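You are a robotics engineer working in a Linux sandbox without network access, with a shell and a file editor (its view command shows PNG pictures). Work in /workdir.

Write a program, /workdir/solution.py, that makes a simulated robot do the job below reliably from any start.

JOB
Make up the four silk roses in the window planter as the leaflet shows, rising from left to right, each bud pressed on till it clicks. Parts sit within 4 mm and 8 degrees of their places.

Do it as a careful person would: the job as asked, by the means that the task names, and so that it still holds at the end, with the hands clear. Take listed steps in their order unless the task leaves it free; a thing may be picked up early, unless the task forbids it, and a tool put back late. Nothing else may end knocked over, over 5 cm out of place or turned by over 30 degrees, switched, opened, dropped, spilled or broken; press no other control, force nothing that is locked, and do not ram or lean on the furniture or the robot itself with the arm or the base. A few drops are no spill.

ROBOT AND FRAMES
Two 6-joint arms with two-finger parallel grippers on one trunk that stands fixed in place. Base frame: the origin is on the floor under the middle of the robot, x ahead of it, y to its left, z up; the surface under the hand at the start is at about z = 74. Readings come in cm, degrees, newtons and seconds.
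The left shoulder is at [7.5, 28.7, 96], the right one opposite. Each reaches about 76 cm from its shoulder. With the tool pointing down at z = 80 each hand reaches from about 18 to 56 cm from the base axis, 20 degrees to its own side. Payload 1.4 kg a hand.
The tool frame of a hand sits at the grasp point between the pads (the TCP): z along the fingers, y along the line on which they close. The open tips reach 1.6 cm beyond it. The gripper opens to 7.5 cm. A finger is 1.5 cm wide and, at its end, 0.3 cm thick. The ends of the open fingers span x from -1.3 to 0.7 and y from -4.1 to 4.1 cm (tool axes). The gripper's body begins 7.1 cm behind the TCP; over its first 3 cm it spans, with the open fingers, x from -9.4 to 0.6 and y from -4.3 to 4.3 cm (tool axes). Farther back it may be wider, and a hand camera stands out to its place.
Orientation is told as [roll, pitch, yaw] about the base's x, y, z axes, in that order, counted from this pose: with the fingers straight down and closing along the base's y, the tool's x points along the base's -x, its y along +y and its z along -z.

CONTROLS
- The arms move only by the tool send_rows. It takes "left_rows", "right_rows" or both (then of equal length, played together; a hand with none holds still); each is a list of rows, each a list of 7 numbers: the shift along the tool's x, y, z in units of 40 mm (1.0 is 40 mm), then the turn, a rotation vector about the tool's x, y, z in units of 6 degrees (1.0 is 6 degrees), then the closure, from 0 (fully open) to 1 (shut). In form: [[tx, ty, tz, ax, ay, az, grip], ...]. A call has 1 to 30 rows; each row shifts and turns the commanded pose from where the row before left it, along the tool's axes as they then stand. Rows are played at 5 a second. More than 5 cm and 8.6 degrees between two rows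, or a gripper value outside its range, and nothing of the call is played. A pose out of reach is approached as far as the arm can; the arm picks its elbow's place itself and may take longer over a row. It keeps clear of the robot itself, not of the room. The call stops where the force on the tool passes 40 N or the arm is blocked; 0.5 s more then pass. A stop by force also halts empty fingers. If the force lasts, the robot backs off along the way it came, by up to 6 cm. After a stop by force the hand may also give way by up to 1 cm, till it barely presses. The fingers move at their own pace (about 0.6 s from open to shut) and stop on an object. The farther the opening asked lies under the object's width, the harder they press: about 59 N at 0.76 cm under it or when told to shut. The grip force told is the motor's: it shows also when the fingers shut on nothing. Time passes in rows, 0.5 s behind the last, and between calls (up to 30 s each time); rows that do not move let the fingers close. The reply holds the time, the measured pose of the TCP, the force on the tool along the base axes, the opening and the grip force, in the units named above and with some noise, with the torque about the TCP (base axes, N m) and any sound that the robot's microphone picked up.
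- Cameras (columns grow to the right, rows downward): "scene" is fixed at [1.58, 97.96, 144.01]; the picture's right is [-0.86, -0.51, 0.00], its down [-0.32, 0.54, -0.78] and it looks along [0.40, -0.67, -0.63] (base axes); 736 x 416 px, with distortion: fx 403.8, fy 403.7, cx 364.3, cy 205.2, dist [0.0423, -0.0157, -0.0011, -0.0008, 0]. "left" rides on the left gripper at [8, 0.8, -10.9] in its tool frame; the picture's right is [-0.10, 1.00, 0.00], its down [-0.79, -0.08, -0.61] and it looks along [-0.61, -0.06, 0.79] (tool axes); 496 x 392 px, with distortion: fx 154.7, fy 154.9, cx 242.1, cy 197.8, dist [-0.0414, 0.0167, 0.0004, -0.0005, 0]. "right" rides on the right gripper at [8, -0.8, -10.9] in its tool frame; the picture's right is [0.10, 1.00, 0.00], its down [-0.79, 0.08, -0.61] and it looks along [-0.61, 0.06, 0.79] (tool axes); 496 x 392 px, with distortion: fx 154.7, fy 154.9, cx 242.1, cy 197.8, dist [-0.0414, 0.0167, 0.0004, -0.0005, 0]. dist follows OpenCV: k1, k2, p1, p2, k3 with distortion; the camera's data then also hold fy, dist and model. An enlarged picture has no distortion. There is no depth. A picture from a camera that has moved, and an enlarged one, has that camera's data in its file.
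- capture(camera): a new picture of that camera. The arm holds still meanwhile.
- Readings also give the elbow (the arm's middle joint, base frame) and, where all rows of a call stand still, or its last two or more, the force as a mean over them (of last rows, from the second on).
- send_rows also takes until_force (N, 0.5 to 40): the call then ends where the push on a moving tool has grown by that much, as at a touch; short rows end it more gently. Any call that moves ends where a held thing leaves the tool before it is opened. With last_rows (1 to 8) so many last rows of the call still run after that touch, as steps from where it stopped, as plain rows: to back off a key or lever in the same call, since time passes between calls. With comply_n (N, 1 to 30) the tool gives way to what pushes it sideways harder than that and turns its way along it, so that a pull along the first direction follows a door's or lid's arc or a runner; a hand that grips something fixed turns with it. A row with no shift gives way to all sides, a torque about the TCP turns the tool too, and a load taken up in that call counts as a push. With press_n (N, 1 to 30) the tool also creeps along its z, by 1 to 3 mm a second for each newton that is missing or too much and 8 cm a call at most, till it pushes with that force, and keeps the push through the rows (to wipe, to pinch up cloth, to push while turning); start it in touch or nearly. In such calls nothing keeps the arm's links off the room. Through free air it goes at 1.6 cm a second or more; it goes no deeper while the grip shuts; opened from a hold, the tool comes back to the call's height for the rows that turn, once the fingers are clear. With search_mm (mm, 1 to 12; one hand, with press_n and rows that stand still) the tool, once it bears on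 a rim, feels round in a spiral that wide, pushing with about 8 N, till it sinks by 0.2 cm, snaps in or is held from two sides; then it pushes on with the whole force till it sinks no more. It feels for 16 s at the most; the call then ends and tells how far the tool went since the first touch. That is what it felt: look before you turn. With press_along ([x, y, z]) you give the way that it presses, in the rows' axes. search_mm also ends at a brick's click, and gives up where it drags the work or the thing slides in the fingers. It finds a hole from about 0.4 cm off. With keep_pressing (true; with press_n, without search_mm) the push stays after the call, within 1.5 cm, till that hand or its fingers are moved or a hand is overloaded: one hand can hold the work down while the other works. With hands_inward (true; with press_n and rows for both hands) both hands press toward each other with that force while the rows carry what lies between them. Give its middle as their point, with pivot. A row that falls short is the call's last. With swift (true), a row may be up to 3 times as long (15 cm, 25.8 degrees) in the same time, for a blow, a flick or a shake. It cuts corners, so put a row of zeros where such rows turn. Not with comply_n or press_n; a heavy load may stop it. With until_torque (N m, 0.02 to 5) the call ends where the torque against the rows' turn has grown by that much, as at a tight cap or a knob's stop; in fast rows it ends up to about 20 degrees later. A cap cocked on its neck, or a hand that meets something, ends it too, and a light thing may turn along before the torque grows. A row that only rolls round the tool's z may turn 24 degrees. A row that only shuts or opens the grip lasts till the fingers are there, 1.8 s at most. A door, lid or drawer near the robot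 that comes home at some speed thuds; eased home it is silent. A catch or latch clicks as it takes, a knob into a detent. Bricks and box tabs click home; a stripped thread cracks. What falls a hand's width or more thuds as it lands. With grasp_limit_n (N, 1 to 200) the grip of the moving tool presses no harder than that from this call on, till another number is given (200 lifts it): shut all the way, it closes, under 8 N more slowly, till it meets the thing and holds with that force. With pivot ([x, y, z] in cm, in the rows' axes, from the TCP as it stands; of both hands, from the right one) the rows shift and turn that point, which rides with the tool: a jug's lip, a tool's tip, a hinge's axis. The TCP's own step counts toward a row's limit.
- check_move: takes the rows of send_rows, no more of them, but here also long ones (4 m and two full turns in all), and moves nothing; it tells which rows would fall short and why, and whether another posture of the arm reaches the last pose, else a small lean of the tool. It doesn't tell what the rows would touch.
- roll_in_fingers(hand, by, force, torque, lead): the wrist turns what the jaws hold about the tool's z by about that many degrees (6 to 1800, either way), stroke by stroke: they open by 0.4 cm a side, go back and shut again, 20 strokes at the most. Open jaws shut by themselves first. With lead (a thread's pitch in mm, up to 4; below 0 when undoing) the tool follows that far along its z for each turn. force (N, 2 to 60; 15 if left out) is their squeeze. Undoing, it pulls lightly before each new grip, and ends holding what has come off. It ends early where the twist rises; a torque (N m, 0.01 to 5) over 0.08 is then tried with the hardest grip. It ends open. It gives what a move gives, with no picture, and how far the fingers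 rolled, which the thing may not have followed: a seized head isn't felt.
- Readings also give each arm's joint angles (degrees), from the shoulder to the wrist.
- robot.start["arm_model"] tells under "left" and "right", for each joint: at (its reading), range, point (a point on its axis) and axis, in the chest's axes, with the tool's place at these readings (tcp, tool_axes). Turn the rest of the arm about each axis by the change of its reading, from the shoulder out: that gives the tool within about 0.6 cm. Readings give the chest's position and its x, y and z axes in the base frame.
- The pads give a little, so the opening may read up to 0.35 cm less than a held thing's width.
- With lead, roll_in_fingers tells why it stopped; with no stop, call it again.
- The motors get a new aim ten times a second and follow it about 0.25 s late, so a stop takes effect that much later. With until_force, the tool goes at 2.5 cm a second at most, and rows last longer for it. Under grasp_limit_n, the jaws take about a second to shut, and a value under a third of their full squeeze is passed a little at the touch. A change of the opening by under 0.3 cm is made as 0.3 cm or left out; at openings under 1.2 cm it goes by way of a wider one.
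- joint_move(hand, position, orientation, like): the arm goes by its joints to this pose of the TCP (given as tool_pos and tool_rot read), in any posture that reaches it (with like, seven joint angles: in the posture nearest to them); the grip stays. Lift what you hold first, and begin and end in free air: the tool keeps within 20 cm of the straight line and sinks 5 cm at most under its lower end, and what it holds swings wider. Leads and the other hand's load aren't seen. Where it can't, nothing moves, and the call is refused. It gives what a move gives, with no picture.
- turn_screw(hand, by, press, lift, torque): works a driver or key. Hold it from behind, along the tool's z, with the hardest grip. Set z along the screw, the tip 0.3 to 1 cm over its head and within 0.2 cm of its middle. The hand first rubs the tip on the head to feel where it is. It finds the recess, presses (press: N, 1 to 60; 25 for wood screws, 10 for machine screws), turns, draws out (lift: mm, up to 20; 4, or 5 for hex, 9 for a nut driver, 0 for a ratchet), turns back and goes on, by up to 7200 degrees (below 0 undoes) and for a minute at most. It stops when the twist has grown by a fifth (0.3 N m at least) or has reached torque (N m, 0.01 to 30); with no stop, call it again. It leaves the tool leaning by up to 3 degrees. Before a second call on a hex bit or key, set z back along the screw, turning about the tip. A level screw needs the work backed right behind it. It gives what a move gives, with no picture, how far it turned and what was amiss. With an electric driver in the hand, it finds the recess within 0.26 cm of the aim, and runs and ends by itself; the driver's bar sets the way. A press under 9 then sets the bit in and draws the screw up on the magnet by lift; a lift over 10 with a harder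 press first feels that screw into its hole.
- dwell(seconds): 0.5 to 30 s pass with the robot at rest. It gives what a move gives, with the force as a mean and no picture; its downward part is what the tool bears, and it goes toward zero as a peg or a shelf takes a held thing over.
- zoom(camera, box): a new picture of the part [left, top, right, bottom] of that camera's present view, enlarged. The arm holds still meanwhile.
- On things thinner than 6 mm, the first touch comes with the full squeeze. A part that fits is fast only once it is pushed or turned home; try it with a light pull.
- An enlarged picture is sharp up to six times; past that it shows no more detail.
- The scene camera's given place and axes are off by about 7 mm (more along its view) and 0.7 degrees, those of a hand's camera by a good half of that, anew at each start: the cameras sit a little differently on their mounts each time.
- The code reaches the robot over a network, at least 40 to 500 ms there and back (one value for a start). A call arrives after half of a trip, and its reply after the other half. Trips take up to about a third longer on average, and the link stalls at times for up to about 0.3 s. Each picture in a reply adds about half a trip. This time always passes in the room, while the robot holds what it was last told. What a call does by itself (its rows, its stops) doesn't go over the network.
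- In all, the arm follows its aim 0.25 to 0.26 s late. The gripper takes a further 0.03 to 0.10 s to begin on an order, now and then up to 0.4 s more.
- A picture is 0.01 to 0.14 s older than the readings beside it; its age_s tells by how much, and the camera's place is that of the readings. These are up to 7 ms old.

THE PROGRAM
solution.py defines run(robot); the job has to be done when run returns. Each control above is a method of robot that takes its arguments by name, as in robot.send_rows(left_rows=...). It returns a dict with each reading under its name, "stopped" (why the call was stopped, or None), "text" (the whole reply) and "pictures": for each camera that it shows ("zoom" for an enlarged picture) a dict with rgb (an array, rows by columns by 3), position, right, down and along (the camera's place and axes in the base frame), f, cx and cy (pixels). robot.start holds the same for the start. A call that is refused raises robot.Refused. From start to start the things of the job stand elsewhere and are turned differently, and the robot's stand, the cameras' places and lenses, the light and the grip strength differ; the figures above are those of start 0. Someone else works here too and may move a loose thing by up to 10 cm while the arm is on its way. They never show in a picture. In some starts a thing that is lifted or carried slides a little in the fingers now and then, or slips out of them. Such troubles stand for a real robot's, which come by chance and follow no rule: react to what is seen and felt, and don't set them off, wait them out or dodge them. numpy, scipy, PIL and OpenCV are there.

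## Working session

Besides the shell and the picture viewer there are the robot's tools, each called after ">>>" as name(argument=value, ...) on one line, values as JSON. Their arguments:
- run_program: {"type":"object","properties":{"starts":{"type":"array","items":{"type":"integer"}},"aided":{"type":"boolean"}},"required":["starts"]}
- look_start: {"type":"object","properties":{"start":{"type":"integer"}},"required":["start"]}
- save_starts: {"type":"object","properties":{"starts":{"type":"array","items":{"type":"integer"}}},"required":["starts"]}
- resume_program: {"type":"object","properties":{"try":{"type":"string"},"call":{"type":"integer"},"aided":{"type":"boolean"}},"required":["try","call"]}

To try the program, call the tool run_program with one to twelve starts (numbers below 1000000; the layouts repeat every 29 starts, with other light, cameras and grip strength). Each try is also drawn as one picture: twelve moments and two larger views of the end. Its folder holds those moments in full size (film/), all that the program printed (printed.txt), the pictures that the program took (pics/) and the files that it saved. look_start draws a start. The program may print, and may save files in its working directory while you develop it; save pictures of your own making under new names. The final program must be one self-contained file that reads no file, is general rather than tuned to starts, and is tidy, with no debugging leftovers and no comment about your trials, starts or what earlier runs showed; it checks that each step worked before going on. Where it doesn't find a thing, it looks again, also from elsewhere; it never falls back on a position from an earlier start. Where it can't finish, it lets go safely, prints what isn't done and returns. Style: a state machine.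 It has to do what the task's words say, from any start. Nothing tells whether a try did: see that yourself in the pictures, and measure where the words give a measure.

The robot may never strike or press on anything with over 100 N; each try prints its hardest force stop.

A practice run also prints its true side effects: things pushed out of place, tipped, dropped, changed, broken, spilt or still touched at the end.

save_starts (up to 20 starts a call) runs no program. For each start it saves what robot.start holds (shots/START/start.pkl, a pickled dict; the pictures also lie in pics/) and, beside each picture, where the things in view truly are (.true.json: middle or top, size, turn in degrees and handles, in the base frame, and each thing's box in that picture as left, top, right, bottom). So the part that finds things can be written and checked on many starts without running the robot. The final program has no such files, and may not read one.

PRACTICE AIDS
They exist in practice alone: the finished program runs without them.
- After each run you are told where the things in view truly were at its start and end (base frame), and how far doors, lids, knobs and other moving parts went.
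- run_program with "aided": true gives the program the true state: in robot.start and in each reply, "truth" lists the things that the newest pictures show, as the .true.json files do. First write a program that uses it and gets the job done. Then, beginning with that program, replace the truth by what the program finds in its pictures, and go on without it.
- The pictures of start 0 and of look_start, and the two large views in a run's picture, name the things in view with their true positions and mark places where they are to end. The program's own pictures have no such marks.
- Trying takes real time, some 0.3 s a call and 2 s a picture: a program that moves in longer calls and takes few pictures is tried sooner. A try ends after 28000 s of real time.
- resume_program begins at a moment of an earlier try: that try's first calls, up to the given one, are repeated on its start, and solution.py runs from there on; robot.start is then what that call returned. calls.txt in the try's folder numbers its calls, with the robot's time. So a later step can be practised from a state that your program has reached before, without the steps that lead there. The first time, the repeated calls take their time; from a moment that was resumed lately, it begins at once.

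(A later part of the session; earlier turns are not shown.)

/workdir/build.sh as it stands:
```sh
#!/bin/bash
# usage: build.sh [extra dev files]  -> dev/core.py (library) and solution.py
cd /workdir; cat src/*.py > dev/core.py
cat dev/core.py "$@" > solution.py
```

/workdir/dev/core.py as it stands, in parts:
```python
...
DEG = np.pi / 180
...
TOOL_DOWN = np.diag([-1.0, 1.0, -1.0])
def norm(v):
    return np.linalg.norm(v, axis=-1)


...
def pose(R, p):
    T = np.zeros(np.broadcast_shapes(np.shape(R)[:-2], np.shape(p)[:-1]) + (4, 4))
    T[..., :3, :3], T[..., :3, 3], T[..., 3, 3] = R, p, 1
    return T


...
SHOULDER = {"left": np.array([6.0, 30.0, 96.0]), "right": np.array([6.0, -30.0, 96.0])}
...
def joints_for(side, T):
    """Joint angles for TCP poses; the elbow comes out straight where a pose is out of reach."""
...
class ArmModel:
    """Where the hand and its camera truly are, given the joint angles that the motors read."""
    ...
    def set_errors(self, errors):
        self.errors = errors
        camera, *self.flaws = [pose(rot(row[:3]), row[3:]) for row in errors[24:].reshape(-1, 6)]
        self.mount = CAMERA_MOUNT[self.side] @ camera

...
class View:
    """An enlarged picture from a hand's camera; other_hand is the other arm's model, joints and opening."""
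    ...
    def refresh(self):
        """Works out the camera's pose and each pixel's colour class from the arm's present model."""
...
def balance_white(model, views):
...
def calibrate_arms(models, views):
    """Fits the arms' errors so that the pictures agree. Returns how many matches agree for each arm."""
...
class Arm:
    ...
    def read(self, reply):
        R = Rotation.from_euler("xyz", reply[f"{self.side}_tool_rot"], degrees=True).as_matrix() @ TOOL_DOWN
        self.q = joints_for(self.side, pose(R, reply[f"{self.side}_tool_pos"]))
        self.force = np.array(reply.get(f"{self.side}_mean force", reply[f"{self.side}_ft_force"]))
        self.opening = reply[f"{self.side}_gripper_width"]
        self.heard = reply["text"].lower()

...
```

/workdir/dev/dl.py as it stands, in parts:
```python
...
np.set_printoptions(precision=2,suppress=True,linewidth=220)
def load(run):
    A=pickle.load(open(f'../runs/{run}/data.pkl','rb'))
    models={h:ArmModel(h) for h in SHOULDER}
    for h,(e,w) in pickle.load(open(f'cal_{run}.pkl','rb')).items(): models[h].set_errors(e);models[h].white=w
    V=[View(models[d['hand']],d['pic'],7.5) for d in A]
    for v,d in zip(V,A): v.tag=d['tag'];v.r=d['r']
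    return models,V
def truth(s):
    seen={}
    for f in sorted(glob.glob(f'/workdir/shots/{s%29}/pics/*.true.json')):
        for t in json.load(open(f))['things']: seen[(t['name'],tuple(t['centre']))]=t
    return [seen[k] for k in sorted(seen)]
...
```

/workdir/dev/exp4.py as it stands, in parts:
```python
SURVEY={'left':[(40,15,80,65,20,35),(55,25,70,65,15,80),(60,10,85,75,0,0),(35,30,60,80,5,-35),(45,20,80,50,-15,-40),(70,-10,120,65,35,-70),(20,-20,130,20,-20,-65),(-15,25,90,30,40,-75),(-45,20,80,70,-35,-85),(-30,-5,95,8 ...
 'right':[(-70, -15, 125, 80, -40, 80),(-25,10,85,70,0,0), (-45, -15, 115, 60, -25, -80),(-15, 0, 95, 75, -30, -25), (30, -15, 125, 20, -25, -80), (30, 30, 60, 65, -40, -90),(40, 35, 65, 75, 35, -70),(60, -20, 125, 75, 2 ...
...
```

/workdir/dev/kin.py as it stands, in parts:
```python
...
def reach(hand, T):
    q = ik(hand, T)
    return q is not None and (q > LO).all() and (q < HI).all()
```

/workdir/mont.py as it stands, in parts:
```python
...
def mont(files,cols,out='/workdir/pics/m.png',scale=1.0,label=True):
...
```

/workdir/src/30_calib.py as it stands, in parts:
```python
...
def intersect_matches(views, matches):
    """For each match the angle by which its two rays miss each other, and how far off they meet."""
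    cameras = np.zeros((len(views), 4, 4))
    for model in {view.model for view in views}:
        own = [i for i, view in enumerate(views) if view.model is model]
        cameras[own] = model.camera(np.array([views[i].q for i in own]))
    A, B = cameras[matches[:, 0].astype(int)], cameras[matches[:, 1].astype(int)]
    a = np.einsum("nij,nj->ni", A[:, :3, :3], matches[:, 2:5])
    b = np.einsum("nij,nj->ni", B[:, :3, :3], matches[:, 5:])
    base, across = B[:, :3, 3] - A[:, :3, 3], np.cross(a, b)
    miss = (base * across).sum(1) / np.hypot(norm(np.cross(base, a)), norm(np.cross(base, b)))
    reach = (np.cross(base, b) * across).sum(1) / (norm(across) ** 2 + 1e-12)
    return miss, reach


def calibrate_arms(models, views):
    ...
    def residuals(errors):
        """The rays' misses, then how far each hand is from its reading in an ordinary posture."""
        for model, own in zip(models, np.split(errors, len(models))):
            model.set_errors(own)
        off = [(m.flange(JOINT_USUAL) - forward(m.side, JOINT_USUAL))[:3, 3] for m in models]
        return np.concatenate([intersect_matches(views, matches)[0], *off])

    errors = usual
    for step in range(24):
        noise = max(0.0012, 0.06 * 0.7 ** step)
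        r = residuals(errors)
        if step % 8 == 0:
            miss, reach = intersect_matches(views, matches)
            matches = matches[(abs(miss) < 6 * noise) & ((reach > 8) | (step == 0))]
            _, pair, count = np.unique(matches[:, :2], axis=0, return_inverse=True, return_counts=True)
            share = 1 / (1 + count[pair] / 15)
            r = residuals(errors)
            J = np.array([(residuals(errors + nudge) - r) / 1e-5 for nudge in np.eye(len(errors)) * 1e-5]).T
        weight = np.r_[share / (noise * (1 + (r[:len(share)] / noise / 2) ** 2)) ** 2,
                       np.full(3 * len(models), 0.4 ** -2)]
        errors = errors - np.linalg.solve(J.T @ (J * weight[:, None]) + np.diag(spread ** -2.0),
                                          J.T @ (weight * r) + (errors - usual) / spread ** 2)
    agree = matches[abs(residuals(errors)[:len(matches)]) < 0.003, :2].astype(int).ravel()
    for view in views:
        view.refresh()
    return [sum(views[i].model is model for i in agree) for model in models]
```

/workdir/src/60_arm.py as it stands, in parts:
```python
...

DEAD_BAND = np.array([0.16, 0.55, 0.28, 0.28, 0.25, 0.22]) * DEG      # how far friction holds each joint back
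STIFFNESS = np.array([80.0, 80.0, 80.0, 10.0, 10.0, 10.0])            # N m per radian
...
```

>>> run_program(starts=[0,1,2,3,4,5,6,7,8,9,10,11])

```text
start 0: the program ran to its end; ended at 205 s after 128 calls; force stops 0; side effects: none; picture: runs/009_start0/film.png
truly, at the start (base frame, cm): window planter middle [47.2, 25.2, 76.5], turned -91.0 degrees; short rose stem middle [50.6, 57.8, 81.4], turned -93.0 degrees; leaf sprig middle [36.5, 61.0, 77.2], turned -90.0 degrees; rose calyx middle [24.8, 14.8, 74.8], turned -109.0 degrees; yellow petal ring middle [47.3, -15.2, 75.2], turned -15.0 degrees; middle rose stem middle [51.0, 66.8, 82.4], turned -93.0 degrees; leaf sprig middle [29.6, 52.5, 75.0], turned 43.0 degrees; rose calyx middle [29.1, 44.3, 74.8], turned -94.0 degrees; pink petal ring middle [41.2, 1.7, 75.2], turned 161.0 degrees; tall rose stem middle [50.4, 53.3, 83.4], turned -93.0 degrees; leaf sprig middle [59.3, 57.5, 76.0], turned -145.0 degrees; rose calyx middle [57.4, 8.0, 74.8], turned 92.0 degrees; red petal ring middle [65.4, 0.5, 75.2], turned 109.0 degrees; tallest rose stem middle [50.8, 62.3, 84.4], turned -93.0 degrees; leaf sprig middle [38.1, 70.9, 76.0], turned -128.0 degrees; rose calyx middle [22.7, -9.7, 74.8], turned -5.0 degrees
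truly, at the end (base frame, cm): window planter middle [47.2, 25.2, 76.5], turned -91.0 degrees; short rose stem middle [50.6, 57.8, 81.4], turned -93.0 degrees; leaf sprig middle [36.5, 61.0, 77.2], turned -90.0 degrees; rose calyx middle [24.8, 14.8, 74.8], turned -109.0 degrees; yellow petal ring middle [47.3, -15.2, 75.2], turned -15.0 degrees; middle rose stem middle [51.0, 66.8, 82.4], turned -93.0 degrees; leaf sprig middle [29.6, 52.5, 75.0], turned 43.0 degrees; rose calyx middle [29.1, 44.3, 74.8], turned -94.0 degrees; pink petal ring middle [41.2, 1.7, 75.2], turned 161.0 degrees; tall rose stem middle [50.4, 53.3, 83.4], turned -93.0 degrees; leaf sprig middle [59.3, 57.5, 76.0], turned -145.0 degrees; rose calyx middle [57.4, 8.0, 74.8], turned 92.0 degrees; red petal ring middle [65.4, 0.5, 75.2], turned 109.0 degrees; tallest rose stem middle [50.8, 62.3, 84.4], turned -93.0 degrees; leaf sprig middle [38.1, 70.9, 76.0], turned -128.0 degrees; rose calyx middle [22.7, -9.7, 74.8], turned -5.0 degrees

start 1: the program ran to its end; ended at 208 s after 128 calls; force stops 0; side effects: none; picture: runs/009_start1/film.png
truly, at the start (base frame, cm): window planter middle [46.0, 23.8, 76.5], turned -94.0 degrees; short rose stem middle [56.1, 50.5, 81.4], turned -86.0 degrees; leaf sprig middle [24.9, 53.3, 76.0], turned 43.0 degrees; rose calyx middle [25.2, 5.1, 74.8], turned -77.0 degrees; yellow petal ring middle [58.1, -3.9, 75.2], turned 25.0 degrees; middle rose stem middle [55.4, 59.4, 82.4], turned -86.0 degrees; leaf sprig middle [51.2, 48.2, 75.0], turned 8.0 degrees; rose calyx middle [36.9, 13.2, 74.8], turned -92.0 degrees; pink petal ring middle [48.4, -19.0, 75.2], turned -126.0 degrees; tall rose stem middle [56.5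, 46.0, 83.4], turned -86.0 degrees; leaf sprig middle [36.5, 71.1, 76.0], turned -90.0 degrees; rose calyx middle [46.3, 2.7, 74.8], turned -68.0 degrees; red petal ring middle [61.5, 17.3, 75.2], turned 165.0 degrees; tallest rose stem middle [55.8, 54.9, 84.4], turned -86.0 degrees; leaf sprig middle [55.7, 34.5, 76.0], turned 178.0 degrees; rose calyx middle [34.6, 46.4, 74.8], turned -49.0 degrees
truly, at the end (base frame, cm): window planter middle [46.0, 23.8, 76.5], turned -94.0 degrees; short rose stem middle [56.1, 50.5, 81.4], turned -86.0 degrees; leaf sprig middle [24.9, 53.3, 76.0], turned 43.0 degrees; rose calyx middle [25.2, 5.1, 74.8], turned -77.0 degrees; yellow petal ring middle [58.1, -3.9, 75.2], turned 25.0 degrees; middle rose stem middle [55.4, 59.4, 82.4], turned -86.0 degrees; leaf sprig middle [51.2, 48.2, 75.0], turned 8.0 degrees; rose calyx middle [36.9, 13.2, 74.8], turned -92.0 degrees; pink petal ring middle [48.4, -19.0, 75.2], turned -126.0 degrees; tall rose stem middle [56.5, 46.0, 83.4], turned -86.0 degrees; leaf sprig middle [36.5, 71.1, 76.0], turned -90.0 degrees; rose calyx middle [46.3, 2.7, 74.8], turned -68.0 degrees; red petal ring middle [61.5, 17.3, 75.2], turned 165.0 degrees; tallest rose stem middle [55.8, 54.9, 84.4], turned -86.0 degrees; leaf sprig middle [55.7, 34.5, 76.0], turned 178.0 degrees; rose calyx middle [34.6, 46.4, 74.8], turned -49.0 degrees

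start 2: the program ran to its end; ended at 216 s after 128 calls; force stops 0; side effects: none; picture: runs/009_start2/film.png
truly, at the start (base frame, cm): window planter middle [38.8, 18.2, 76.5], turned -85.0 degrees; short rose stem middle [54.3, 50.0, 81.4], turned -119.0 degrees; leaf sprig middle [33.2, 58.7, 77.2], turned -79.0 degrees; rose calyx middle [20.1, 27.1, 74.8], turned 102.0 degrees; yellow petal ring middle [48.0, -12.8, 75.2], turned 85.0 degrees; middle rose stem middle [58.7, 57.8, 82.4], turned -119.0 degrees; leaf sprig middle [22.0, 49.6, 76.0], turned 97.0 degrees; rose calyx middle [51.7, 33.4, 74.8], turned 19.0 degrees; pink petal ring middle [37.4, -19.8, 75.2], turned -110.0 degrees; tall rose stem middle [52.1, 46.1, 83.4], turned -119.0 degrees; leaf sprig middle [37.4, 69.1, 76.0], turned -50.0 degrees; rose calyx middle [54.3, 7.0, 74.8], turned -33.0 degrees; red petal ring middle [55.8, -3.3, 75.2], turned -86.0 degrees; tallest rose stem middle [56.5, 53.9, 84.4], turned -119.0 degrees; leaf sprig middle [23.7, 46.8, 75.0], turned 136.0 degrees; rose calyx middle [51.9, 18.1, 74.8], turned -2.0 degrees
truly, at the end (base frame, cm): window planter middle [38.8, 18.2, 76.5], turned -85.0 degrees; short rose stem middle [54.3, 50.0, 81.4], turned -119.0 degrees; leaf sprig middle [33.2, 58.7, 77.2], turned -79.0 degrees; rose calyx middle [20.1, 27.1, 74.8], turned 102.0 degrees; yellow petal ring middle [48.0, -12.8, 75.2], turned 85.0 degrees; middle rose stem middle [58.7, 57.8, 82.4], turned -119.0 degrees; leaf sprig middle [22.0, 49.6, 76.0], turned 97.0 degrees; rose calyx middle [51.7, 33.4, 74.8], turned 19.0 degrees; pink petal ring middle [37.4, -19.8, 75.2], turned -110.0 degrees; tall rose stem middle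 [52.1, 46.1, 83.4], turned -119.0 degrees; leaf sprig middle [37.4, 69.1, 76.0], turned -50.0 degrees; rose calyx middle [54.3, 7.0, 74.8], turned -33.0 degrees; red petal ring middle [55.8, -3.3, 75.2], turned -86.0 degrees; tallest rose stem middle [56.5, 53.9, 84.4], turned -119.0 degrees; leaf sprig middle [23.7, 46.8, 75.0], turned 136.0 degrees; rose calyx middle [51.9, 18.1, 74.8], turned -2.0 degrees

start 3: the program ran to its end; ended at 193 s after 128 calls; force stops 0; side effects: none; picture: runs/009_start3/film.png
truly, at the start (base frame, cm): window planter middle [41.9, 19.8, 76.5], turned -91.0 degrees; short rose stem middle [44.3, 48.6, 81.4], turned -79.0 degrees; leaf sprig middle [21.7, 62.4, 76.0], turned 111.0 degrees; rose calyx middle [18.4, -0.7, 74.8], turned 143.0 degrees; yellow petal ring middle [51.9, -1.6, 75.2], turned -78.0 degrees; middle rose stem middle [42.6, 57.5, 82.4], turned -79.0 degrees; leaf sprig middle [52.5, 28.8, 76.0], turned 89.0 degrees; rose calyx middle [20.5, 16.0, 74.8], turned -152.0 degrees; pink petal ring middle [54.9, -25.5, 75.2], turned -1.0 degrees; tall rose stem middle [45.2, 44.2, 83.4], turned -79.0 degrees; leaf sprig middle [43.0, 67.8, 76.0], turned 1.0 degrees; rose calyx middle [19.7, 6.8, 74.8], turned 111.0 degrees; red petal ring middle [22.0, -27.0, 75.2], turned -4.0 degrees; tallest rose stem middle [43.5, 53.1, 84.4], turned -79.0 degrees; leaf sprig middle [54.2, 48.1, 76.0], turned 160.0 degrees; rose calyx middle [32.4, 8.9, 74.8], turned -27.0 degrees
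truly, at the end (base frame, cm): window planter middle [41.9, 19.8, 76.5], turned -91.0 degrees; short rose stem middle [44.3, 48.6, 81.4], turned -79.0 degrees; leaf sprig middle [21.7, 62.4, 76.0], turned 111.0 degrees; rose calyx middle [18.4, -0.7, 74.8], turned 143.0 degrees; yellow petal ring middle [51.9, -1.6, 75.2], turned -78.0 degrees; middle rose stem middle [42.6, 57.5, 82.4], turned -79.0 degrees; leaf sprig middle [52.5, 28.8, 76.0], turned 89.0 degrees; rose calyx middle [20.5, 16.0, 74.8], turned -152.0 degrees; pink petal ring middle [54.9, -25.5, 75.2], turned -1.0 degrees; tall rose stem middle [45.2, 44.2, 83.4], turned -79.0 degrees; leaf sprig middle [43.0, 67.8, 76.0], turned 1.0 degrees; rose calyx middle [19.7, 6.8, 74.8], turned 111.0 degrees; red petal ring middle [22.0, -27.0, 75.2], turned -4.0 degrees; tallest rose stem middle [43.5, 53.1, 84.4], turned -79.0 degrees; leaf sprig middle [54.2, 48.1, 76.0], turned 160.0 degrees; rose calyx middle [32.4, 8.9, 74.8], turned -27.0 degrees

start 4: the program ran to its end; ended at 250 s after 128 calls; force stops 0; side effects: none; picture: runs/009_start4/film.png
truly, at the start (base frame, cm): window planter middle [52.6, 20.3, 76.5], turned 89.0 degrees; short rose stem middle [46.1, 53.0, 81.4], turned -92.0 degrees; leaf sprig middle [25.9, 57.6, 76.0], turned 147.0 degrees; rose calyx middle [23.9, 3.7, 74.8], turned 118.0 degrees; yellow petal ring middle [59.1, -7.6, 75.2], turned 43.0 degrees; middle rose stem middle [46.4, 62.0, 82.4], turned -92.0 degrees; leaf sprig middle [59.3, 58.8, 76.0], turned 178.0 degrees; rose calyx middle [23.3, 45.8, 74.8], turned 165.0 degrees; pink petal ring middle [42.6, -21.8, 75.2], turned -29.0 degrees; tall rose stem middle [45.9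, 48.5, 83.4], turned -92.0 degrees; leaf sprig middle [43.6, 23.8, 76.0], turned -23.0 degrees; rose calyx middle [24.2, 19.2, 74.8], turned 155.0 degrees; red petal ring middle [55.2, -22.1, 75.2], turned -57.0 degrees; tallest rose stem middle [46.3, 57.5, 84.4], turned -92.0 degrees; leaf sprig middle [39.0, 67.3, 76.0], turned -11.0 degrees; rose calyx middle [35.6, 24.2, 76.0], turned 101.0 degrees
truly, at the end (base frame, cm): window planter middle [52.6, 20.3, 76.5], turned 89.0 degrees; short rose stem middle [46.1, 53.0, 81.4], turned -92.0 degrees; leaf sprig middle [25.9, 57.6, 76.0], turned 147.0 degrees; rose calyx middle [23.9, 3.7, 74.8], turned 118.0 degrees; yellow petal ring middle [59.1, -7.6, 75.2], turned 43.0 degrees; middle rose stem middle [46.4, 62.0, 82.4], turned -92.0 degrees; leaf sprig middle [59.3, 58.8, 76.0], turned 178.0 degrees; rose calyx middle [23.3, 45.8, 74.8], turned 165.0 degrees; pink petal ring middle [42.6, -21.8, 75.2], turned -29.0 degrees; tall rose stem middle [45.9, 48.5, 83.4], turned -92.0 degrees; leaf sprig middle [43.6, 23.8, 76.0], turned -23.0 degrees; rose calyx middle [24.2, 19.2, 74.8], turned 155.0 degrees; red petal ring middle [55.2, -22.1, 75.2], turned -57.0 degrees; tallest rose stem middle [46.3, 57.5, 84.4], turned -92.0 degrees; leaf sprig middle [39.0, 67.3, 76.0], turned -11.0 degrees; rose calyx middle [35.6, 24.2, 76.0], turned 101.0 degrees

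start 5: the program ran to its end; ended at 185 s after 128 calls; force stops 0; side effects: none; picture: runs/009_start5/film.png
truly, at the start (base frame, cm): window planter middle [47.0, 15.5, 76.5], turned -110.0 degrees; short rose stem middle [46.2, 45.0, 81.4], turned -103.0 degrees; leaf sprig middle [46.2, 60.3, 76.0], turned -101.0 degrees; rose calyx middle [57.9, 38.9, 74.8], turned -159.0 degrees; yellow petal ring middle [59.1, -12.8, 75.2], turned -97.0 degrees; middle rose stem middle [48.2, 53.7, 82.4], turned -103.0 degrees; leaf sprig middle [31.1, 57.0, 76.0], turned -103.0 degrees; rose calyx middle [25.6, 18.2, 74.8], turned 177.0 degrees; pink petal ring middle [54.0, -32.2, 75.2], turned 2.0 degrees; tall rose stem middle [45.3, 40.6, 83.4], turned -103.0 degrees; leaf sprig middle [60.3, 53.9, 76.0], turned -129.0 degrees; rose calyx middle [40.6, -10.6, 74.8], turned -43.0 degrees; red petal ring middle [35.7, -37.5, 75.2], turned 120.0 degrees; tallest rose stem middle [47.2, 49.3, 84.4], turned -103.0 degrees; leaf sprig middle [27.7, 36.4, 76.0], turned -66.0 degrees; rose calyx middle [29.7, 1.7, 75.3], turned 138.0 degrees
truly, at the end (base frame, cm): window planter middle [47.0, 15.5, 76.5], turned -110.0 degrees; short rose stem middle [46.2, 45.0, 81.4], turned -103.0 degrees; leaf sprig middle [46.2, 60.3, 76.0], turned -101.0 degrees; rose calyx middle [57.9, 38.9, 74.8], turned -159.0 degrees; yellow petal ring middle [59.1, -12.8, 75.2], turned -97.0 degrees; middle rose stem middle [48.2, 53.7, 82.4], turned -103.0 degrees; leaf sprig middle [31.1, 57.0, 76.0], turned -103.0 degrees; rose calyx middle [25.6, 18.2, 74.8], turned 177.0 degrees; pink petal ring middle [54.0, -32.2, 75.2], turned 2.0 degrees; tall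 rose stem middle [45.3, 40.6, 83.4], turned -103.0 degrees; leaf sprig middle [60.3, 53.9, 76.0], turned -129.0 degrees; rose calyx middle [40.6, -10.6, 74.8], turned -43.0 degrees; red petal ring middle [35.7, -37.5, 75.2], turned 120.0 degrees; tallest rose stem middle [47.2, 49.3, 84.4], turned -103.0 degrees; leaf sprig middle [27.7, 36.4, 76.0], turned -66.0 degrees; rose calyx middle [29.7, 1.7, 75.3], turned 138.0 degrees

start 6: the program ran to its end; ended at 195 s after 128 calls; force stops 0; side effects: none; picture: runs/009_start6/film.png
truly, at the start (base frame, cm): window planter middle [45.9, 25.4, 76.5], turned -98.0 degrees; short rose stem middle [47.3, 52.2, 81.4], turned -82.0 degrees; leaf sprig middle [27.0, 52.8, 76.0], turned -10.0 degrees; rose calyx middle [27.0, 44.0, 74.8], turned 2.0 degrees; yellow petal ring middle [58.0, -20.3, 75.2], turned -118.0 degrees; middle rose stem middle [46.1, 61.1, 82.4], turned -82.0 degrees; leaf sprig middle [44.8, 69.5, 76.0], turned -98.0 degrees; rose calyx middle [23.4, 13.7, 74.8], turned -23.0 degrees; pink petal ring middle [47.8, -11.9, 75.2], turned 116.0 degrees; tall rose stem middle [48.0, 47.7, 83.4], turned -82.0 degrees; leaf sprig middle [59.6, 53.2, 76.0], turned 68.0 degrees; rose calyx middle [59.1, 33.8, 74.8], turned 8.0 degrees; red petal ring middle [48.7, -21.2, 75.2], turned -69.0 degrees; tallest rose stem middle [46.7, 56.6, 84.4], turned -82.0 degrees; leaf sprig middle [29.0, 68.3, 76.0], turned -93.0 degrees; rose calyx middle [55.6, 21.9, 74.8], turned -5.0 degrees
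truly, at the end (base frame, cm): window planter middle [45.9, 25.4, 76.5], turned -98.0 degrees; short rose stem middle [47.3, 52.2, 81.4], turned -82.0 degrees; leaf sprig middle [27.0, 52.8, 76.0], turned -10.0 degrees; rose calyx middle [27.0, 44.0, 74.8], turned 2.0 degrees; yellow petal ring middle [58.0, -20.3, 75.2], turned -118.0 degrees; middle rose stem middle [46.1, 61.1, 82.4], turned -82.0 degrees; leaf sprig middle [44.8, 69.5, 76.0], turned -98.0 degrees; rose calyx middle [23.4, 13.7, 74.8], turned -23.0 degrees; pink petal ring middle [47.8, -11.9, 75.2], turned 116.0 degrees; tall rose stem middle [48.0, 47.7, 83.4], turned -82.0 degrees; leaf sprig middle [59.6, 53.2, 76.0], turned 68.0 degrees; rose calyx middle [59.1, 33.8, 74.8], turned 8.0 degrees; red petal ring middle [48.7, -21.2, 75.2], turned -69.0 degrees; tallest rose stem middle [46.7, 56.6, 84.4], turned -82.0 degrees; leaf sprig middle [29.0, 68.3, 76.0], turned -93.0 degrees; rose calyx middle [55.6, 21.9, 74.8], turned -5.0 degrees

start 7: the program ran to its end; ended at 216 s after 128 calls; force stops 0; side effects: none; picture: runs/009_start7/film.png
truly, at the start (base frame, cm): window planter middle [47.4, 23.1, 76.5], turned -88.0 degrees; short rose stem middle [45.8, 53.2, 81.4], turned -86.0 degrees; leaf sprig middle [34.5, 61.0, 76.0], turned 161.0 degrees; rose calyx middle [28.9, 33.6, 75.3], turned 66.0 degrees; yellow petal ring middle [45.2, -0.1, 75.2], turned 130.0 degrees; middle rose stem middle [45.2, 62.2, 82.4], turned -86.0 degrees; leaf sprig middle [27.0, 40.5, 76.0], turned 127.0 degrees; rose calyx middle [35.7, 8.8, 75.1], turned 147.0 degrees; pink petal ring middle [58.9, 12.0, 75.2], turned -154.0 degrees; tall rose stem middle [46.1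, 48.7, 83.4], turned -86.0 degrees; leaf sprig middle [58.0, 59.6, 76.0], turned -18.0 degrees; rose calyx middle [26.9, 7.5, 74.8], turned 93.0 degrees; red petal ring middle [39.6, -26.4, 75.2], turned 1.0 degrees; tallest rose stem middle [45.5, 57.7, 84.4], turned -86.0 degrees; leaf sprig middle [58.0, 30.2, 76.0], turned -135.0 degrees; rose calyx middle [38.2, 22.5, 74.8], turned -133.0 degrees
truly, at the end (base frame, cm): window planter middle [47.4, 23.1, 76.5], turned -88.0 degrees; short rose stem middle [45.8, 53.2, 81.4], turned -86.0 degrees; leaf sprig middle [34.5, 61.0, 76.0], turned 161.0 degrees; rose calyx middle [28.9, 33.6, 75.3], turned 66.0 degrees; yellow petal ring middle [45.2, -0.1, 75.2], turned 130.0 degrees; middle rose stem middle [45.2, 62.2, 82.4], turned -86.0 degrees; leaf sprig middle [27.0, 40.5, 76.0], turned 127.0 degrees; rose calyx middle [35.7, 8.8, 75.1], turned 147.0 degrees; pink petal ring middle [58.9, 12.0, 75.2], turned -154.0 degrees; tall rose stem middle [46.1, 48.7, 83.4], turned -86.0 degrees; leaf sprig middle [58.0, 59.6, 76.0], turned -18.0 degrees; rose calyx middle [26.9, 7.5, 74.8], turned 93.0 degrees; red petal ring middle [39.6, -26.4, 75.2], turned 1.0 degrees; tallest rose stem middle [45.5, 57.7, 84.4], turned -86.0 degrees; leaf sprig middle [58.0, 30.2, 76.0], turned -135.0 degrees; rose calyx middle [38.2, 22.5, 74.8], turned -133.0 degrees

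start 8: the program ran to its end; ended at 190 s after 128 calls; force stops 0; side effects: none; picture: runs/009_start8/film.png
truly, at the start (base frame, cm): window planter middle [41.0, 25.0, 76.5], turned -90.0 degrees; short rose stem middle [48.3, 53.6, 81.4], turned -98.0 degrees; leaf sprig middle [50.5, 71.5, 76.0], turned -13.0 degrees; rose calyx middle [23.1, 49.0, 74.8], turned -78.0 degrees; yellow petal ring middle [58.3, 3.2, 75.2], turned 52.0 degrees; middle rose stem middle [49.6, 62.5, 82.4], turned -98.0 degrees; leaf sprig middle [38.8, 60.2, 76.0], turned -5.0 degrees; rose calyx middle [20.9, 37.9, 76.0], turned -73.0 degrees; pink petal ring middle [43.1, 0.9, 75.2], turned -110.0 degrees; tall rose stem middle [47.7, 49.1, 83.4], turned -98.0 degrees; leaf sprig middle [33.6, 39.3, 76.0], turned -2.0 degrees; rose calyx middle [33.7, 16.9, 74.8], turned 82.0 degrees; red petal ring middle [32.1, -26.9, 75.2], turned -132.0 degrees; tallest rose stem middle [49.0, 58.0, 84.4], turned -98.0 degrees; leaf sprig middle [56.4, 52.1, 76.0], turned 9.0 degrees; rose calyx middle [49.9, 28.3, 74.8], turned -135.0 degrees
truly, at the end (base frame, cm): window planter middle [41.0, 25.0, 76.5], turned -90.0 degrees; short rose stem middle [48.3, 53.6, 81.4], turned -98.0 degrees; leaf sprig middle [50.5, 71.5, 76.0], turned -13.0 degrees; rose calyx middle [23.1, 49.0, 74.8], turned -78.0 degrees; yellow petal ring middle [58.3, 3.2, 75.2], turned 52.0 degrees; middle rose stem middle [49.6, 62.5, 82.4], turned -98.0 degrees; leaf sprig middle [38.8, 60.2, 76.0], turned -5.0 degrees; rose calyx middle [20.9, 37.9, 76.0], turned -73.0 degrees; pink petal ring middle [43.1, 0.9, 75.2], turned -110.0 degrees; tall rose stem middle [47.7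, 49.1, 83.4], turned -98.0 degrees; leaf sprig middle [33.6, 39.3, 76.0], turned -2.0 degrees; rose calyx middle [33.7, 16.9, 74.8], turned 82.0 degrees; red petal ring middle [32.1, -26.9, 75.2], turned -132.0 degrees; tallest rose stem middle [49.0, 58.0, 84.4], turned -98.0 degrees; leaf sprig middle [56.4, 52.1, 76.0], turned 9.0 degrees; rose calyx middle [49.9, 28.3, 74.8], turned -135.0 degrees

start 9: the program ran to its end; ended at 220 s after 128 calls; force stops 0; side effects: none; picture: runs/009_start9/film.png
truly, at the start (base frame, cm): window planter middle [40.1, 25.5, 76.5], turned -89.0 degrees; short rose stem middle [45.2, 51.2, 81.4], turned -89.0 degrees; leaf sprig middle [21.8, 59.8, 76.0], turned -38.0 degrees; rose calyx middle [49.2, 21.2, 74.8], turned 120.0 degrees; yellow petal ring middle [49.1, 3.2, 75.2], turned 165.0 degrees; middle rose stem middle [45.0, 60.2, 82.4], turned -89.0 degrees; leaf sprig middle [32.0, 52.3, 77.2], turned -76.0 degrees; rose calyx middle [29.5, 41.3, 74.8], turned 70.0 degrees; pink petal ring middle [40.5, -7.8, 75.2], turned 131.0 degrees; tall rose stem middle [45.3, 46.7, 83.4], turned -89.0 degrees; leaf sprig middle [34.8, 70.6, 76.0], turned -87.0 degrees; rose calyx middle [20.2, 36.5, 74.8], turned 78.0 degrees; red petal ring middle [21.0, 4.2, 75.2], turned -6.0 degrees; tallest rose stem middle [45.1, 55.7, 84.4], turned -89.0 degrees; leaf sprig middle [55.6, 54.9, 76.0], turned 84.0 degrees; rose calyx middle [53.2, 33.9, 74.8], turned -89.0 degrees
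truly, at the end (base frame, cm): window planter middle [40.1, 25.5, 76.5], turned -89.0 degrees; short rose stem middle [45.2, 51.2, 81.4], turned -89.0 degrees; leaf sprig middle [21.8, 59.8, 76.0], turned -38.0 degrees; rose calyx middle [49.2, 21.2, 74.8], turned 120.0 degrees; yellow petal ring middle [49.1, 3.2, 75.2], turned 165.0 degrees; middle rose stem middle [45.0, 60.2, 82.4], turned -89.0 degrees; leaf sprig middle [32.0, 52.3, 77.2], turned -76.0 degrees; rose calyx middle [29.5, 41.3, 74.8], turned 70.0 degrees; pink petal ring middle [40.5, -7.8, 75.2], turned 131.0 degrees; tall rose stem middle [45.3, 46.7, 83.4], turned -89.0 degrees; leaf sprig middle [34.8, 70.6, 76.0], turned -87.0 degrees; rose calyx middle [20.2, 36.5, 74.8], turned 78.0 degrees; red petal ring middle [21.0, 4.2, 75.2], turned -6.0 degrees; tallest rose stem middle [45.1, 55.7, 84.4], turned -89.0 degrees; leaf sprig middle [55.6, 54.9, 76.0], turned 84.0 degrees; purple petal ring middle [23.1, -27.4, 75.2], turned 147.0 degrees

start 10: the program ran to its end; ended at 187 s after 128 calls; force stops 0; side effects: none; picture: runs/009_start10/film.png
truly, at the start (base frame, cm): window planter middle [54.4, 11.2, 76.5], turned -81.0 degrees; short rose stem middle [52.7, 36.8, 81.4], turned -75.0 degrees; leaf sprig middle [34.8, 29.0, 76.0], turned 108.0 degrees; rose calyx middle [31.3, 18.7, 74.8], turned -42.0 degrees; yellow petal ring middle [58.5, -11.4, 75.2], turned -33.0 degrees; middle rose stem middle [50.3, 45.5, 82.4], turned -75.0 degrees; leaf sprig middle [64.4, 43.4, 76.0], turned 119.0 degrees; rose calyx middle [34.9, 34.8, 74.8], turned -176.0 degrees; pink petal ring middle [30.6, -12.3, 75.2], turned 64.0 degrees; tall rose stem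 middle [53.8, 32.5, 83.4], turned -75.0 degrees; leaf sprig middle [39.4, 40.5, 77.2], turned 2.0 degrees; rose calyx middle [33.3, -22.2, 74.8], turned -101.0 degrees; red petal ring middle [52.2, -20.3, 75.2], turned -82.0 degrees; tallest rose stem middle [51.5, 41.1, 84.4], turned -75.0 degrees; leaf sprig middle [51.0, 57.4, 76.0], turned -44.0 degrees; rose calyx middle [43.4, 22.4, 74.8], turned -54.0 degrees
truly, at the end (base frame, cm): window planter middle [54.4, 11.2, 76.5], turned -81.0 degrees; short rose stem middle [52.7, 36.8, 81.4], turned -75.0 degrees; leaf sprig middle [34.8, 29.0, 76.0], turned 108.0 degrees; rose calyx middle [31.3, 18.7, 74.8], turned -42.0 degrees; yellow petal ring middle [58.5, -11.4, 75.2], turned -33.0 degrees; middle rose stem middle [50.3, 45.5, 82.4], turned -75.0 degrees; leaf sprig middle [64.4, 43.4, 76.0], turned 119.0 degrees; rose calyx middle [34.9, 34.8, 74.8], turned -176.0 degrees; pink petal ring middle [30.6, -12.3, 75.2], turned 64.0 degrees; tall rose stem middle [53.8, 32.5, 83.4], turned -75.0 degrees; leaf sprig middle [39.4, 40.5, 77.2], turned 2.0 degrees; rose calyx middle [33.3, -22.2, 74.8], turned -101.0 degrees; red petal ring middle [52.2, -20.3, 75.2], turned -82.0 degrees; tallest rose stem middle [51.5, 41.1, 84.4], turned -75.0 degrees; leaf sprig middle [51.0, 57.4, 76.0], turned -44.0 degrees; rose calyx middle [43.4, 22.4, 74.8], turned -54.0 degrees

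start 11: the program ran to its end; ended at 187 s after 128 calls; force stops 0; side effects: none; picture: runs/009_start11/film.png
truly, at the start (base frame, cm): window planter middle [39.4, 7.6, 76.5], turned 87.0 degrees; short rose stem middle [45.2, 37.2, 81.4], turned -92.0 degrees; leaf sprig middle [55.1, 35.7, 76.0], turned 124.0 degrees; rose calyx middle [30.4, 16.2, 74.8], turned -99.0 degrees; yellow petal ring middle [54.3, -13.5, 75.2], turned -164.0 degrees; middle rose stem middle [45.4, 46.2, 82.4], turned -92.0 degrees; leaf sprig middle [26.8, 25.6, 76.0], turned -92.0 degrees; rose calyx middle [55.1, 21.4, 74.8], turned -1.0 degrees; pink petal ring middle [38.3, -37.7, 75.2], turned 155.0 degrees; tall rose stem middle [45.0, 32.7, 83.4], turned -92.0 degrees; leaf sprig middle [40.4, 44.0, 75.2], turned 23.0 degrees; rose calyx middle [21.6, 2.4, 74.8], turned -6.0 degrees; red petal ring middle [38.7, -19.7, 75.2], turned 31.0 degrees; tallest rose stem middle [45.3, 41.7, 84.4], turned -92.0 degrees; leaf sprig middle [48.0, 56.3, 76.0], turned 174.0 degrees; rose calyx middle [54.4, 11.2, 74.8], turned 85.0 degrees
truly, at the end (base frame, cm): window planter middle [39.4, 7.6, 76.5], turned 87.0 degrees; short rose stem middle [45.2, 37.2, 81.4], turned -92.0 degrees; leaf sprig middle [55.1, 35.7, 76.0], turned 124.0 degrees; rose calyx middle [30.4, 16.2, 74.8], turned -99.0 degrees; yellow petal ring middle [48.2, -21.5, 75.2], turned -164.0 degrees; middle rose stem middle [45.4, 46.2, 82.4], turned -92.0 degrees; leaf sprig middle [26.8, 25.6, 76.0], turned -92.0 degrees; rose calyx middle [55.1, 21.4, 74.8], turned -1.0 degrees; pink petal ring middle [38.3, -37.7, 75.2], turned 155.0 degrees; tall rose stem middle [45.0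, 32.7, 83.4], turned -92.0 degrees; leaf sprig middle [40.4, 44.0, 75.2], turned 23.0 degrees; rose calyx middle [21.6, 2.4, 74.8], turned -6.0 degrees; red petal ring middle [38.7, -19.7, 75.2], turned 31.0 degrees; tallest rose stem middle [45.3, 41.7, 84.4], turned -92.0 degrees; leaf sprig middle [48.0, 56.3, 76.0], turned 174.0 degrees; rose calyx middle [54.4, 11.2, 74.8], turned 85.0 degrees
```

```bash
cd /workdir/dev && cat > dl_new.py <<'E'
def records(run):
    out=[]
    with open(f'/workdir/runs/{run}/rec.pkl','rb') as f:
        while True:
            try: out.append(pickle.load(f))
            except Exception: return out
def rq(r,h): return joints_for(h,pose(Rotation.from_euler('xyz',r[h+'_tool_rot'],degrees=True).as_matrix()@TOOL_DOWN,r[h+'_tool_pos']))
def load(run,cal=True,models=None):
    if models is None:
        models={h:ArmModel(h) for h in SHOULDER}
        if cal:
            for h,(e,w,*f) in pickle.load(open(f'/workdir/dev/cal/{run}.pkl','rb')).items():
                models[h].set_errors(e);models[h].white=w
                if f: models[h].fingers=f[0]
    V=[]
    for n,(name,kw,r) in enumerate(records(run)):
        if 'left_tool_pos' in r: last=r
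        if name=='zoom':
            h=kw['camera'];o='left' if h=='right' else 'right'
            v=View(models[h],r['pictures']['zoom'],last[h+'_gripper_width'],(models[o],rq(last,o),last[o+'_gripper_width']));v.n=n;v.box=kw['box'];V.append(v)
    return models,V
E
python - <<'E'
s=open('dl.py').read();a=s.index('def load');b=s.index('def truth')
open('dl.py','w').write(s[:a]+open('dl_new.py').read()+s[b:])
E
rm dl_new.py; mkdir -p cal; cat > t_cal.py <<'E'
from dl import *
for run in sys.argv[1:]:
    models,V=load(run,False);t=time.time()
    for h,m in models.items(): balance_white(m,[v for v in V if v.model is m])
    print(run,calibrate_arms(list(models.values()),V),round(time.time()-t))
    pickle.dump({h:(m.errors,m.white) for h,m in models.items()},open(f'cal/{run}.pkl','wb'))
E
export OMP_NUM_THREADS=1 OPENBLAS_NUM_THREADS=1; (python t_cal.py 009_start{0..5} & python t_cal.py 009_start{6..11}; wait) | tr -d 'np.int64()' >/dev/null; python - <<'E'
from dl import *
D={}
for s in range(12):
    L=pickle.load(open(f'../runs/009_start{s}/log.pkl','rb'))
    for l in L:
        if l[0]=='d': D.setdefault((l[3],l[2]),[]).append(np.r_[l[4]*10,l[5]/DEG])
        else: D.setdefault((0,0),[]).append(np.r_[l[2]/DEG,l[3]/DEG])
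for k in sorted(D): a=np.array(D[k]);print(k,np.sqrt((a**2).mean(0)),abs(a).max(0)[:3])
E
```

```text
(0, 0) [0.24 0.39 0.52 0.42 0.36 0.34 0.18 0.27 0.36 0.31 0.24 0.24] [0.76 1.24 1.95]
(0.3, 0) [0.73 0.64 1.5  0.11 0.17 0.41 0.29 0.17 0.16] [2.26 1.56 3.04]
(0.3, 1) [0.98 0.67 1.61 0.11 0.24 0.5  0.36 0.17 0.18] [2.35 2.09 3.37]
(0.3, 2) [0.62 0.69 1.33 0.12 0.15 0.28 0.24 0.2  0.15] [2.02 1.17 2.85]
(0.3, 3) [0.51 0.73 0.98 0.12 0.18 0.36 0.31 0.18 0.13] [1.31 1.37 1.92]
(0.3, 4) [0.43 0.74 1.28 0.1  0.12 0.31 0.27 0.15 0.13] [0.87 1.84 2.28]
(0.3, 5) [0.43 0.84 1.13 0.12 0.13 0.3  0.25 0.18 0.16] [0.75 1.87 2.62]
(0.5, 0) [0.99 0.71 1.88 0.12 0.23 0.54 0.35 0.22 0.24] [2.27 2.29 3.97]
(0.5, 1) [0.8  0.73 1.77 0.12 0.22 0.48 0.37 0.18 0.19] [2.13 1.82 4.52]
(0.5, 2) [0.59 0.68 1.2  0.1  0.16 0.33 0.27 0.2  0.12] [1.67 1.82 3.15]
(0.5, 3) [0.45 0.69 1.36 0.12 0.14 0.31 0.28 0.17 0.13] [1.24 2.13 3.75]
(0.5, 4) [0.5  0.79 1.26 0.12 0.13 0.29 0.25 0.16 0.15] [1.5  2.07 4.55]
(0.5, 5) [0.56 0.79 1.14 0.13 0.14 0.33 0.29 0.2  0.18] [1.72 1.71 4.21]
```

```bash
cd /workdir/dev && python - <<'E'
from dl import *
for s in (0,5):
    L=[l for l in pickle.load(open(f'../runs/009_start{s}/log.pkl','rb')) if l[0]=='d']
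    for k in range(0,24,6):
        a=np.array([l[5]/DEG for l in L[k:k+6]]);print(' | '.join(' '.join(f'{x*10:3.0f}' for x in a[:,j]) for j in range(5)))
import importlib.util
src=open('exp4.py').read();exec(src[:src.index('def run')])
for s in range(12):
  L=[l for l in pickle.load(open(f'../runs/009_start{s}/log.pkl','rb')) if l[0]=='s'];o=[]
  for h in SHOULDER:
    M=[l for l in L if l[1]==h];d=np.sign(np.diff(SURVEY[h],axis=0));lag=np.array([b[2]+a[3] for a,b in zip(M,M[1:])])+d*np.array([0.16, 0.55, 0.28, 0.28, 0.25, 0.22])*DEG
    o.append((lag*d).sum(0)/abs(d).sum(0)/DEG)
  print(s,*o)
E
```

```text
 -1   1  -2   2  -0   0 |  -1  -1  -1   2   1   1 |   1   1   0   2  -3  -3 |   1  -2  -0  -1   2   2 |  -2   0  -0   1   1  -3
  3   0  -1   2  -1   1 |  -3   2   1  -1   0   1 |   9  -8  -2   2   0  -0 |  -5   7   2  -2  -1   3 |   3  -1   0   1  -2  -0
  2  -2   0   0   0  -1 |  -0  -1  -1   0  -1  -0 |   7   3  -3   2   4  -3 |  -6  -3   1  -1  -2   3 |   0  -1   2  -3   1  -3
  1  -2   1  -2   1   0 |   2   4  -1   2  -3   3 |   1  -6   2  -2   1  -1 |   1   5  -2   1  -0   1 |   1  -2   4  -0  -3   3
  3  -1   2  -2   1  -2 |   2   3  -0  -0  -1   0 |   2  -1   0   2  -1   1 |  -2  -1  -1  -1   2  -0 |  -1  -1   1  -3   1  -2
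 -1   2  -1   1  -2   2 |  -1   2  -0   0  -1  -0 |   6  -5  -1   3   6  -7 |  -6   5   2  -3  -2   3 |   1   1  -1   1  -4   4
 -2   0   0  -0  -0  -1 |  -0  -2  -2   1  -0   1 |   1   6  -1  -1   5  -7 |  -0  -5  -0   1  -4   5 |  -3   0   2  -1   2  -3
 -1   1   0  -0  -1   2 |  -4  -2   3   0   1   0 |   5  10  -6  -1   3  -1 |  -6  -5   6  -1  -2   2 |   1  -1   0   0  -2   3
0 [0.2  0.52 0.37 0.35 0.36 0.24] [0.28 0.45 0.49 0.47 0.46 0.38]
1 [0.22 0.58 0.42 0.34 0.39 0.31] [0.24 0.54 0.31 0.39 0.45 0.34]
2 [0.23 0.58 0.68 0.4  0.33 0.23] [0.28 0.52 0.49 0.3  0.46 0.3 ]
3 [0.26 0.49 0.32 0.35 0.5  0.36] [0.28 0.46 0.37 0.29 0.41 0.34]
4 [0.24 0.55 0.34 0.27 0.43 0.32] [0.21 0.63 0.45 0.21 0.37 0.3 ]
5 [0.09 0.45 0.31 0.28 0.38 0.34] [0.1  0.58 0.67 0.46 0.42 0.3 ]
6 [0.24 0.57 0.58 0.36 0.38 0.06] [0.2  0.51 0.32 0.38 0.34 0.31]
7 [0.23 0.5  0.5  0.41 0.45 0.3 ] [0.14 0.53 0.37 0.2  0.36 0.28]
8 [0.25 0.49 0.39 0.31 0.32 0.42] [0.17 0.47 0.43 0.32 0.37 0.32]
9 [0.24 0.43 0.36 0.28 0.36 0.28] [0.23 0.5  0.38 0.23 0.41 0.37]
10 [0.28 0.52 0.28 0.37 0.33 0.26] [0.19 0.56 0.53 0.2  0.3  0.39]
11 [0.18 0.5  0.5  0.33 0.36 0.33] [0.34 0.46 0.53 0.52 0.44 0.45]
```

```bash
cd /workdir && python - <<'E'
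p='src/60_arm.py';s=open(p).read()
s=s.replace("[0.16, 0.55, 0.28, 0.28, 0.25, 0.22]) * DEG      #","[0.2, 0.52, 0.38, 0.32, 0.35, 0.3]) * DEG        #")
open(p,'w').write(s)
p='src/30_calib.py';s=open(p).read()
s=s.replace('''two rays miss each other, and how far off they meet."""''','''two rays miss each other, how far off they meet, and where."""''')
s=s.replace('''    return miss, reach
''','''    return miss, reach, A[:, :3, 3] + reach[:, None] * a, norm(across)
''')
s=s.replace("miss, reach = intersect_matches(views, matches)","miss, reach, _, _ = intersect_matches(views, matches)")
s=s.replace('''    agree = matches[abs(residuals(errors)[:len(matches)]) < 0.003, :2].astype(int).ravel()
    for view in views:
        view.refresh()
    return [sum(views[i].model is model for i in agree) for model in models]
''','''    matches = matches[abs(residuals(errors)[:len(matches)]) < 0.003]
    counts = [sum(views[int(i)].model is model for i in matches[:, :2].ravel()) for model in models]
    _, _, spots, parallax = intersect_matches(views, matches)
    return min(counts), spots[parallax > 0.2]
''')
open(p,'w').write(s)
E
./build.sh; cd dev; cat > t_cal.py <<'E'
from dl import *
for run in sys.argv[1:]:
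    models,V=load(run,False);V=V[:54];t=time.time()
    for h,m in models.items(): balance_white(m,[v for v in V if v.model is m])
    n,spots=calibrate_arms(list(models.values()),V);print(run,n,len(spots),round(time.time()-t),end='; ')
    pickle.dump({h:(m.errors,m.white) for h,m in models.items()},open(f'cal/{run}.pkl','wb'));np.save(f'cal/{run}.npy',spots)
E
export OMP_NUM_THREADS=1 OPENBLAS_NUM_THREADS=1; (python t_cal.py 009_start{0..5} & python t_cal.py 009_start{6..11}; wait); python - <<'E'
from dl import *
ims=[]
for s in range(12):
    P=np.load(f'cal/009_start{s}.npy');im=np.full((330,340,3),255,np.uint8)
    im[int((110-74)*4),::3]=(0,0,255)
    for x,y,z in P:
        if -45<y<85: cv2.circle(im,(int(x*3.5),int((110-z)*4)),0,(0,0,0))
        if z>70: cv2.circle(im,(int((100-y)*2),int(350-x*2)),0,(255,0,0) if z>81 else (0,150,0) if z>76 else (0,0,0))
    ims.append(im)
mont(ims,4)
E
```

```text
009_start6 3559 2628 12; 009_start7 2765 2002 14; 009_start8 2128 1913 14; 009_start9 2526 2170 13; 009_start10 3757 2609 14; 009_start11 3836 3085 13; 009_start0 2812 2277 13; 009_start1 2244 1887 15; 009_start2 3798 2940 13; 009_start3 2929 2199 14; 009_start4 2550 1938 14; 009_start5 2661 1914 14; 
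```

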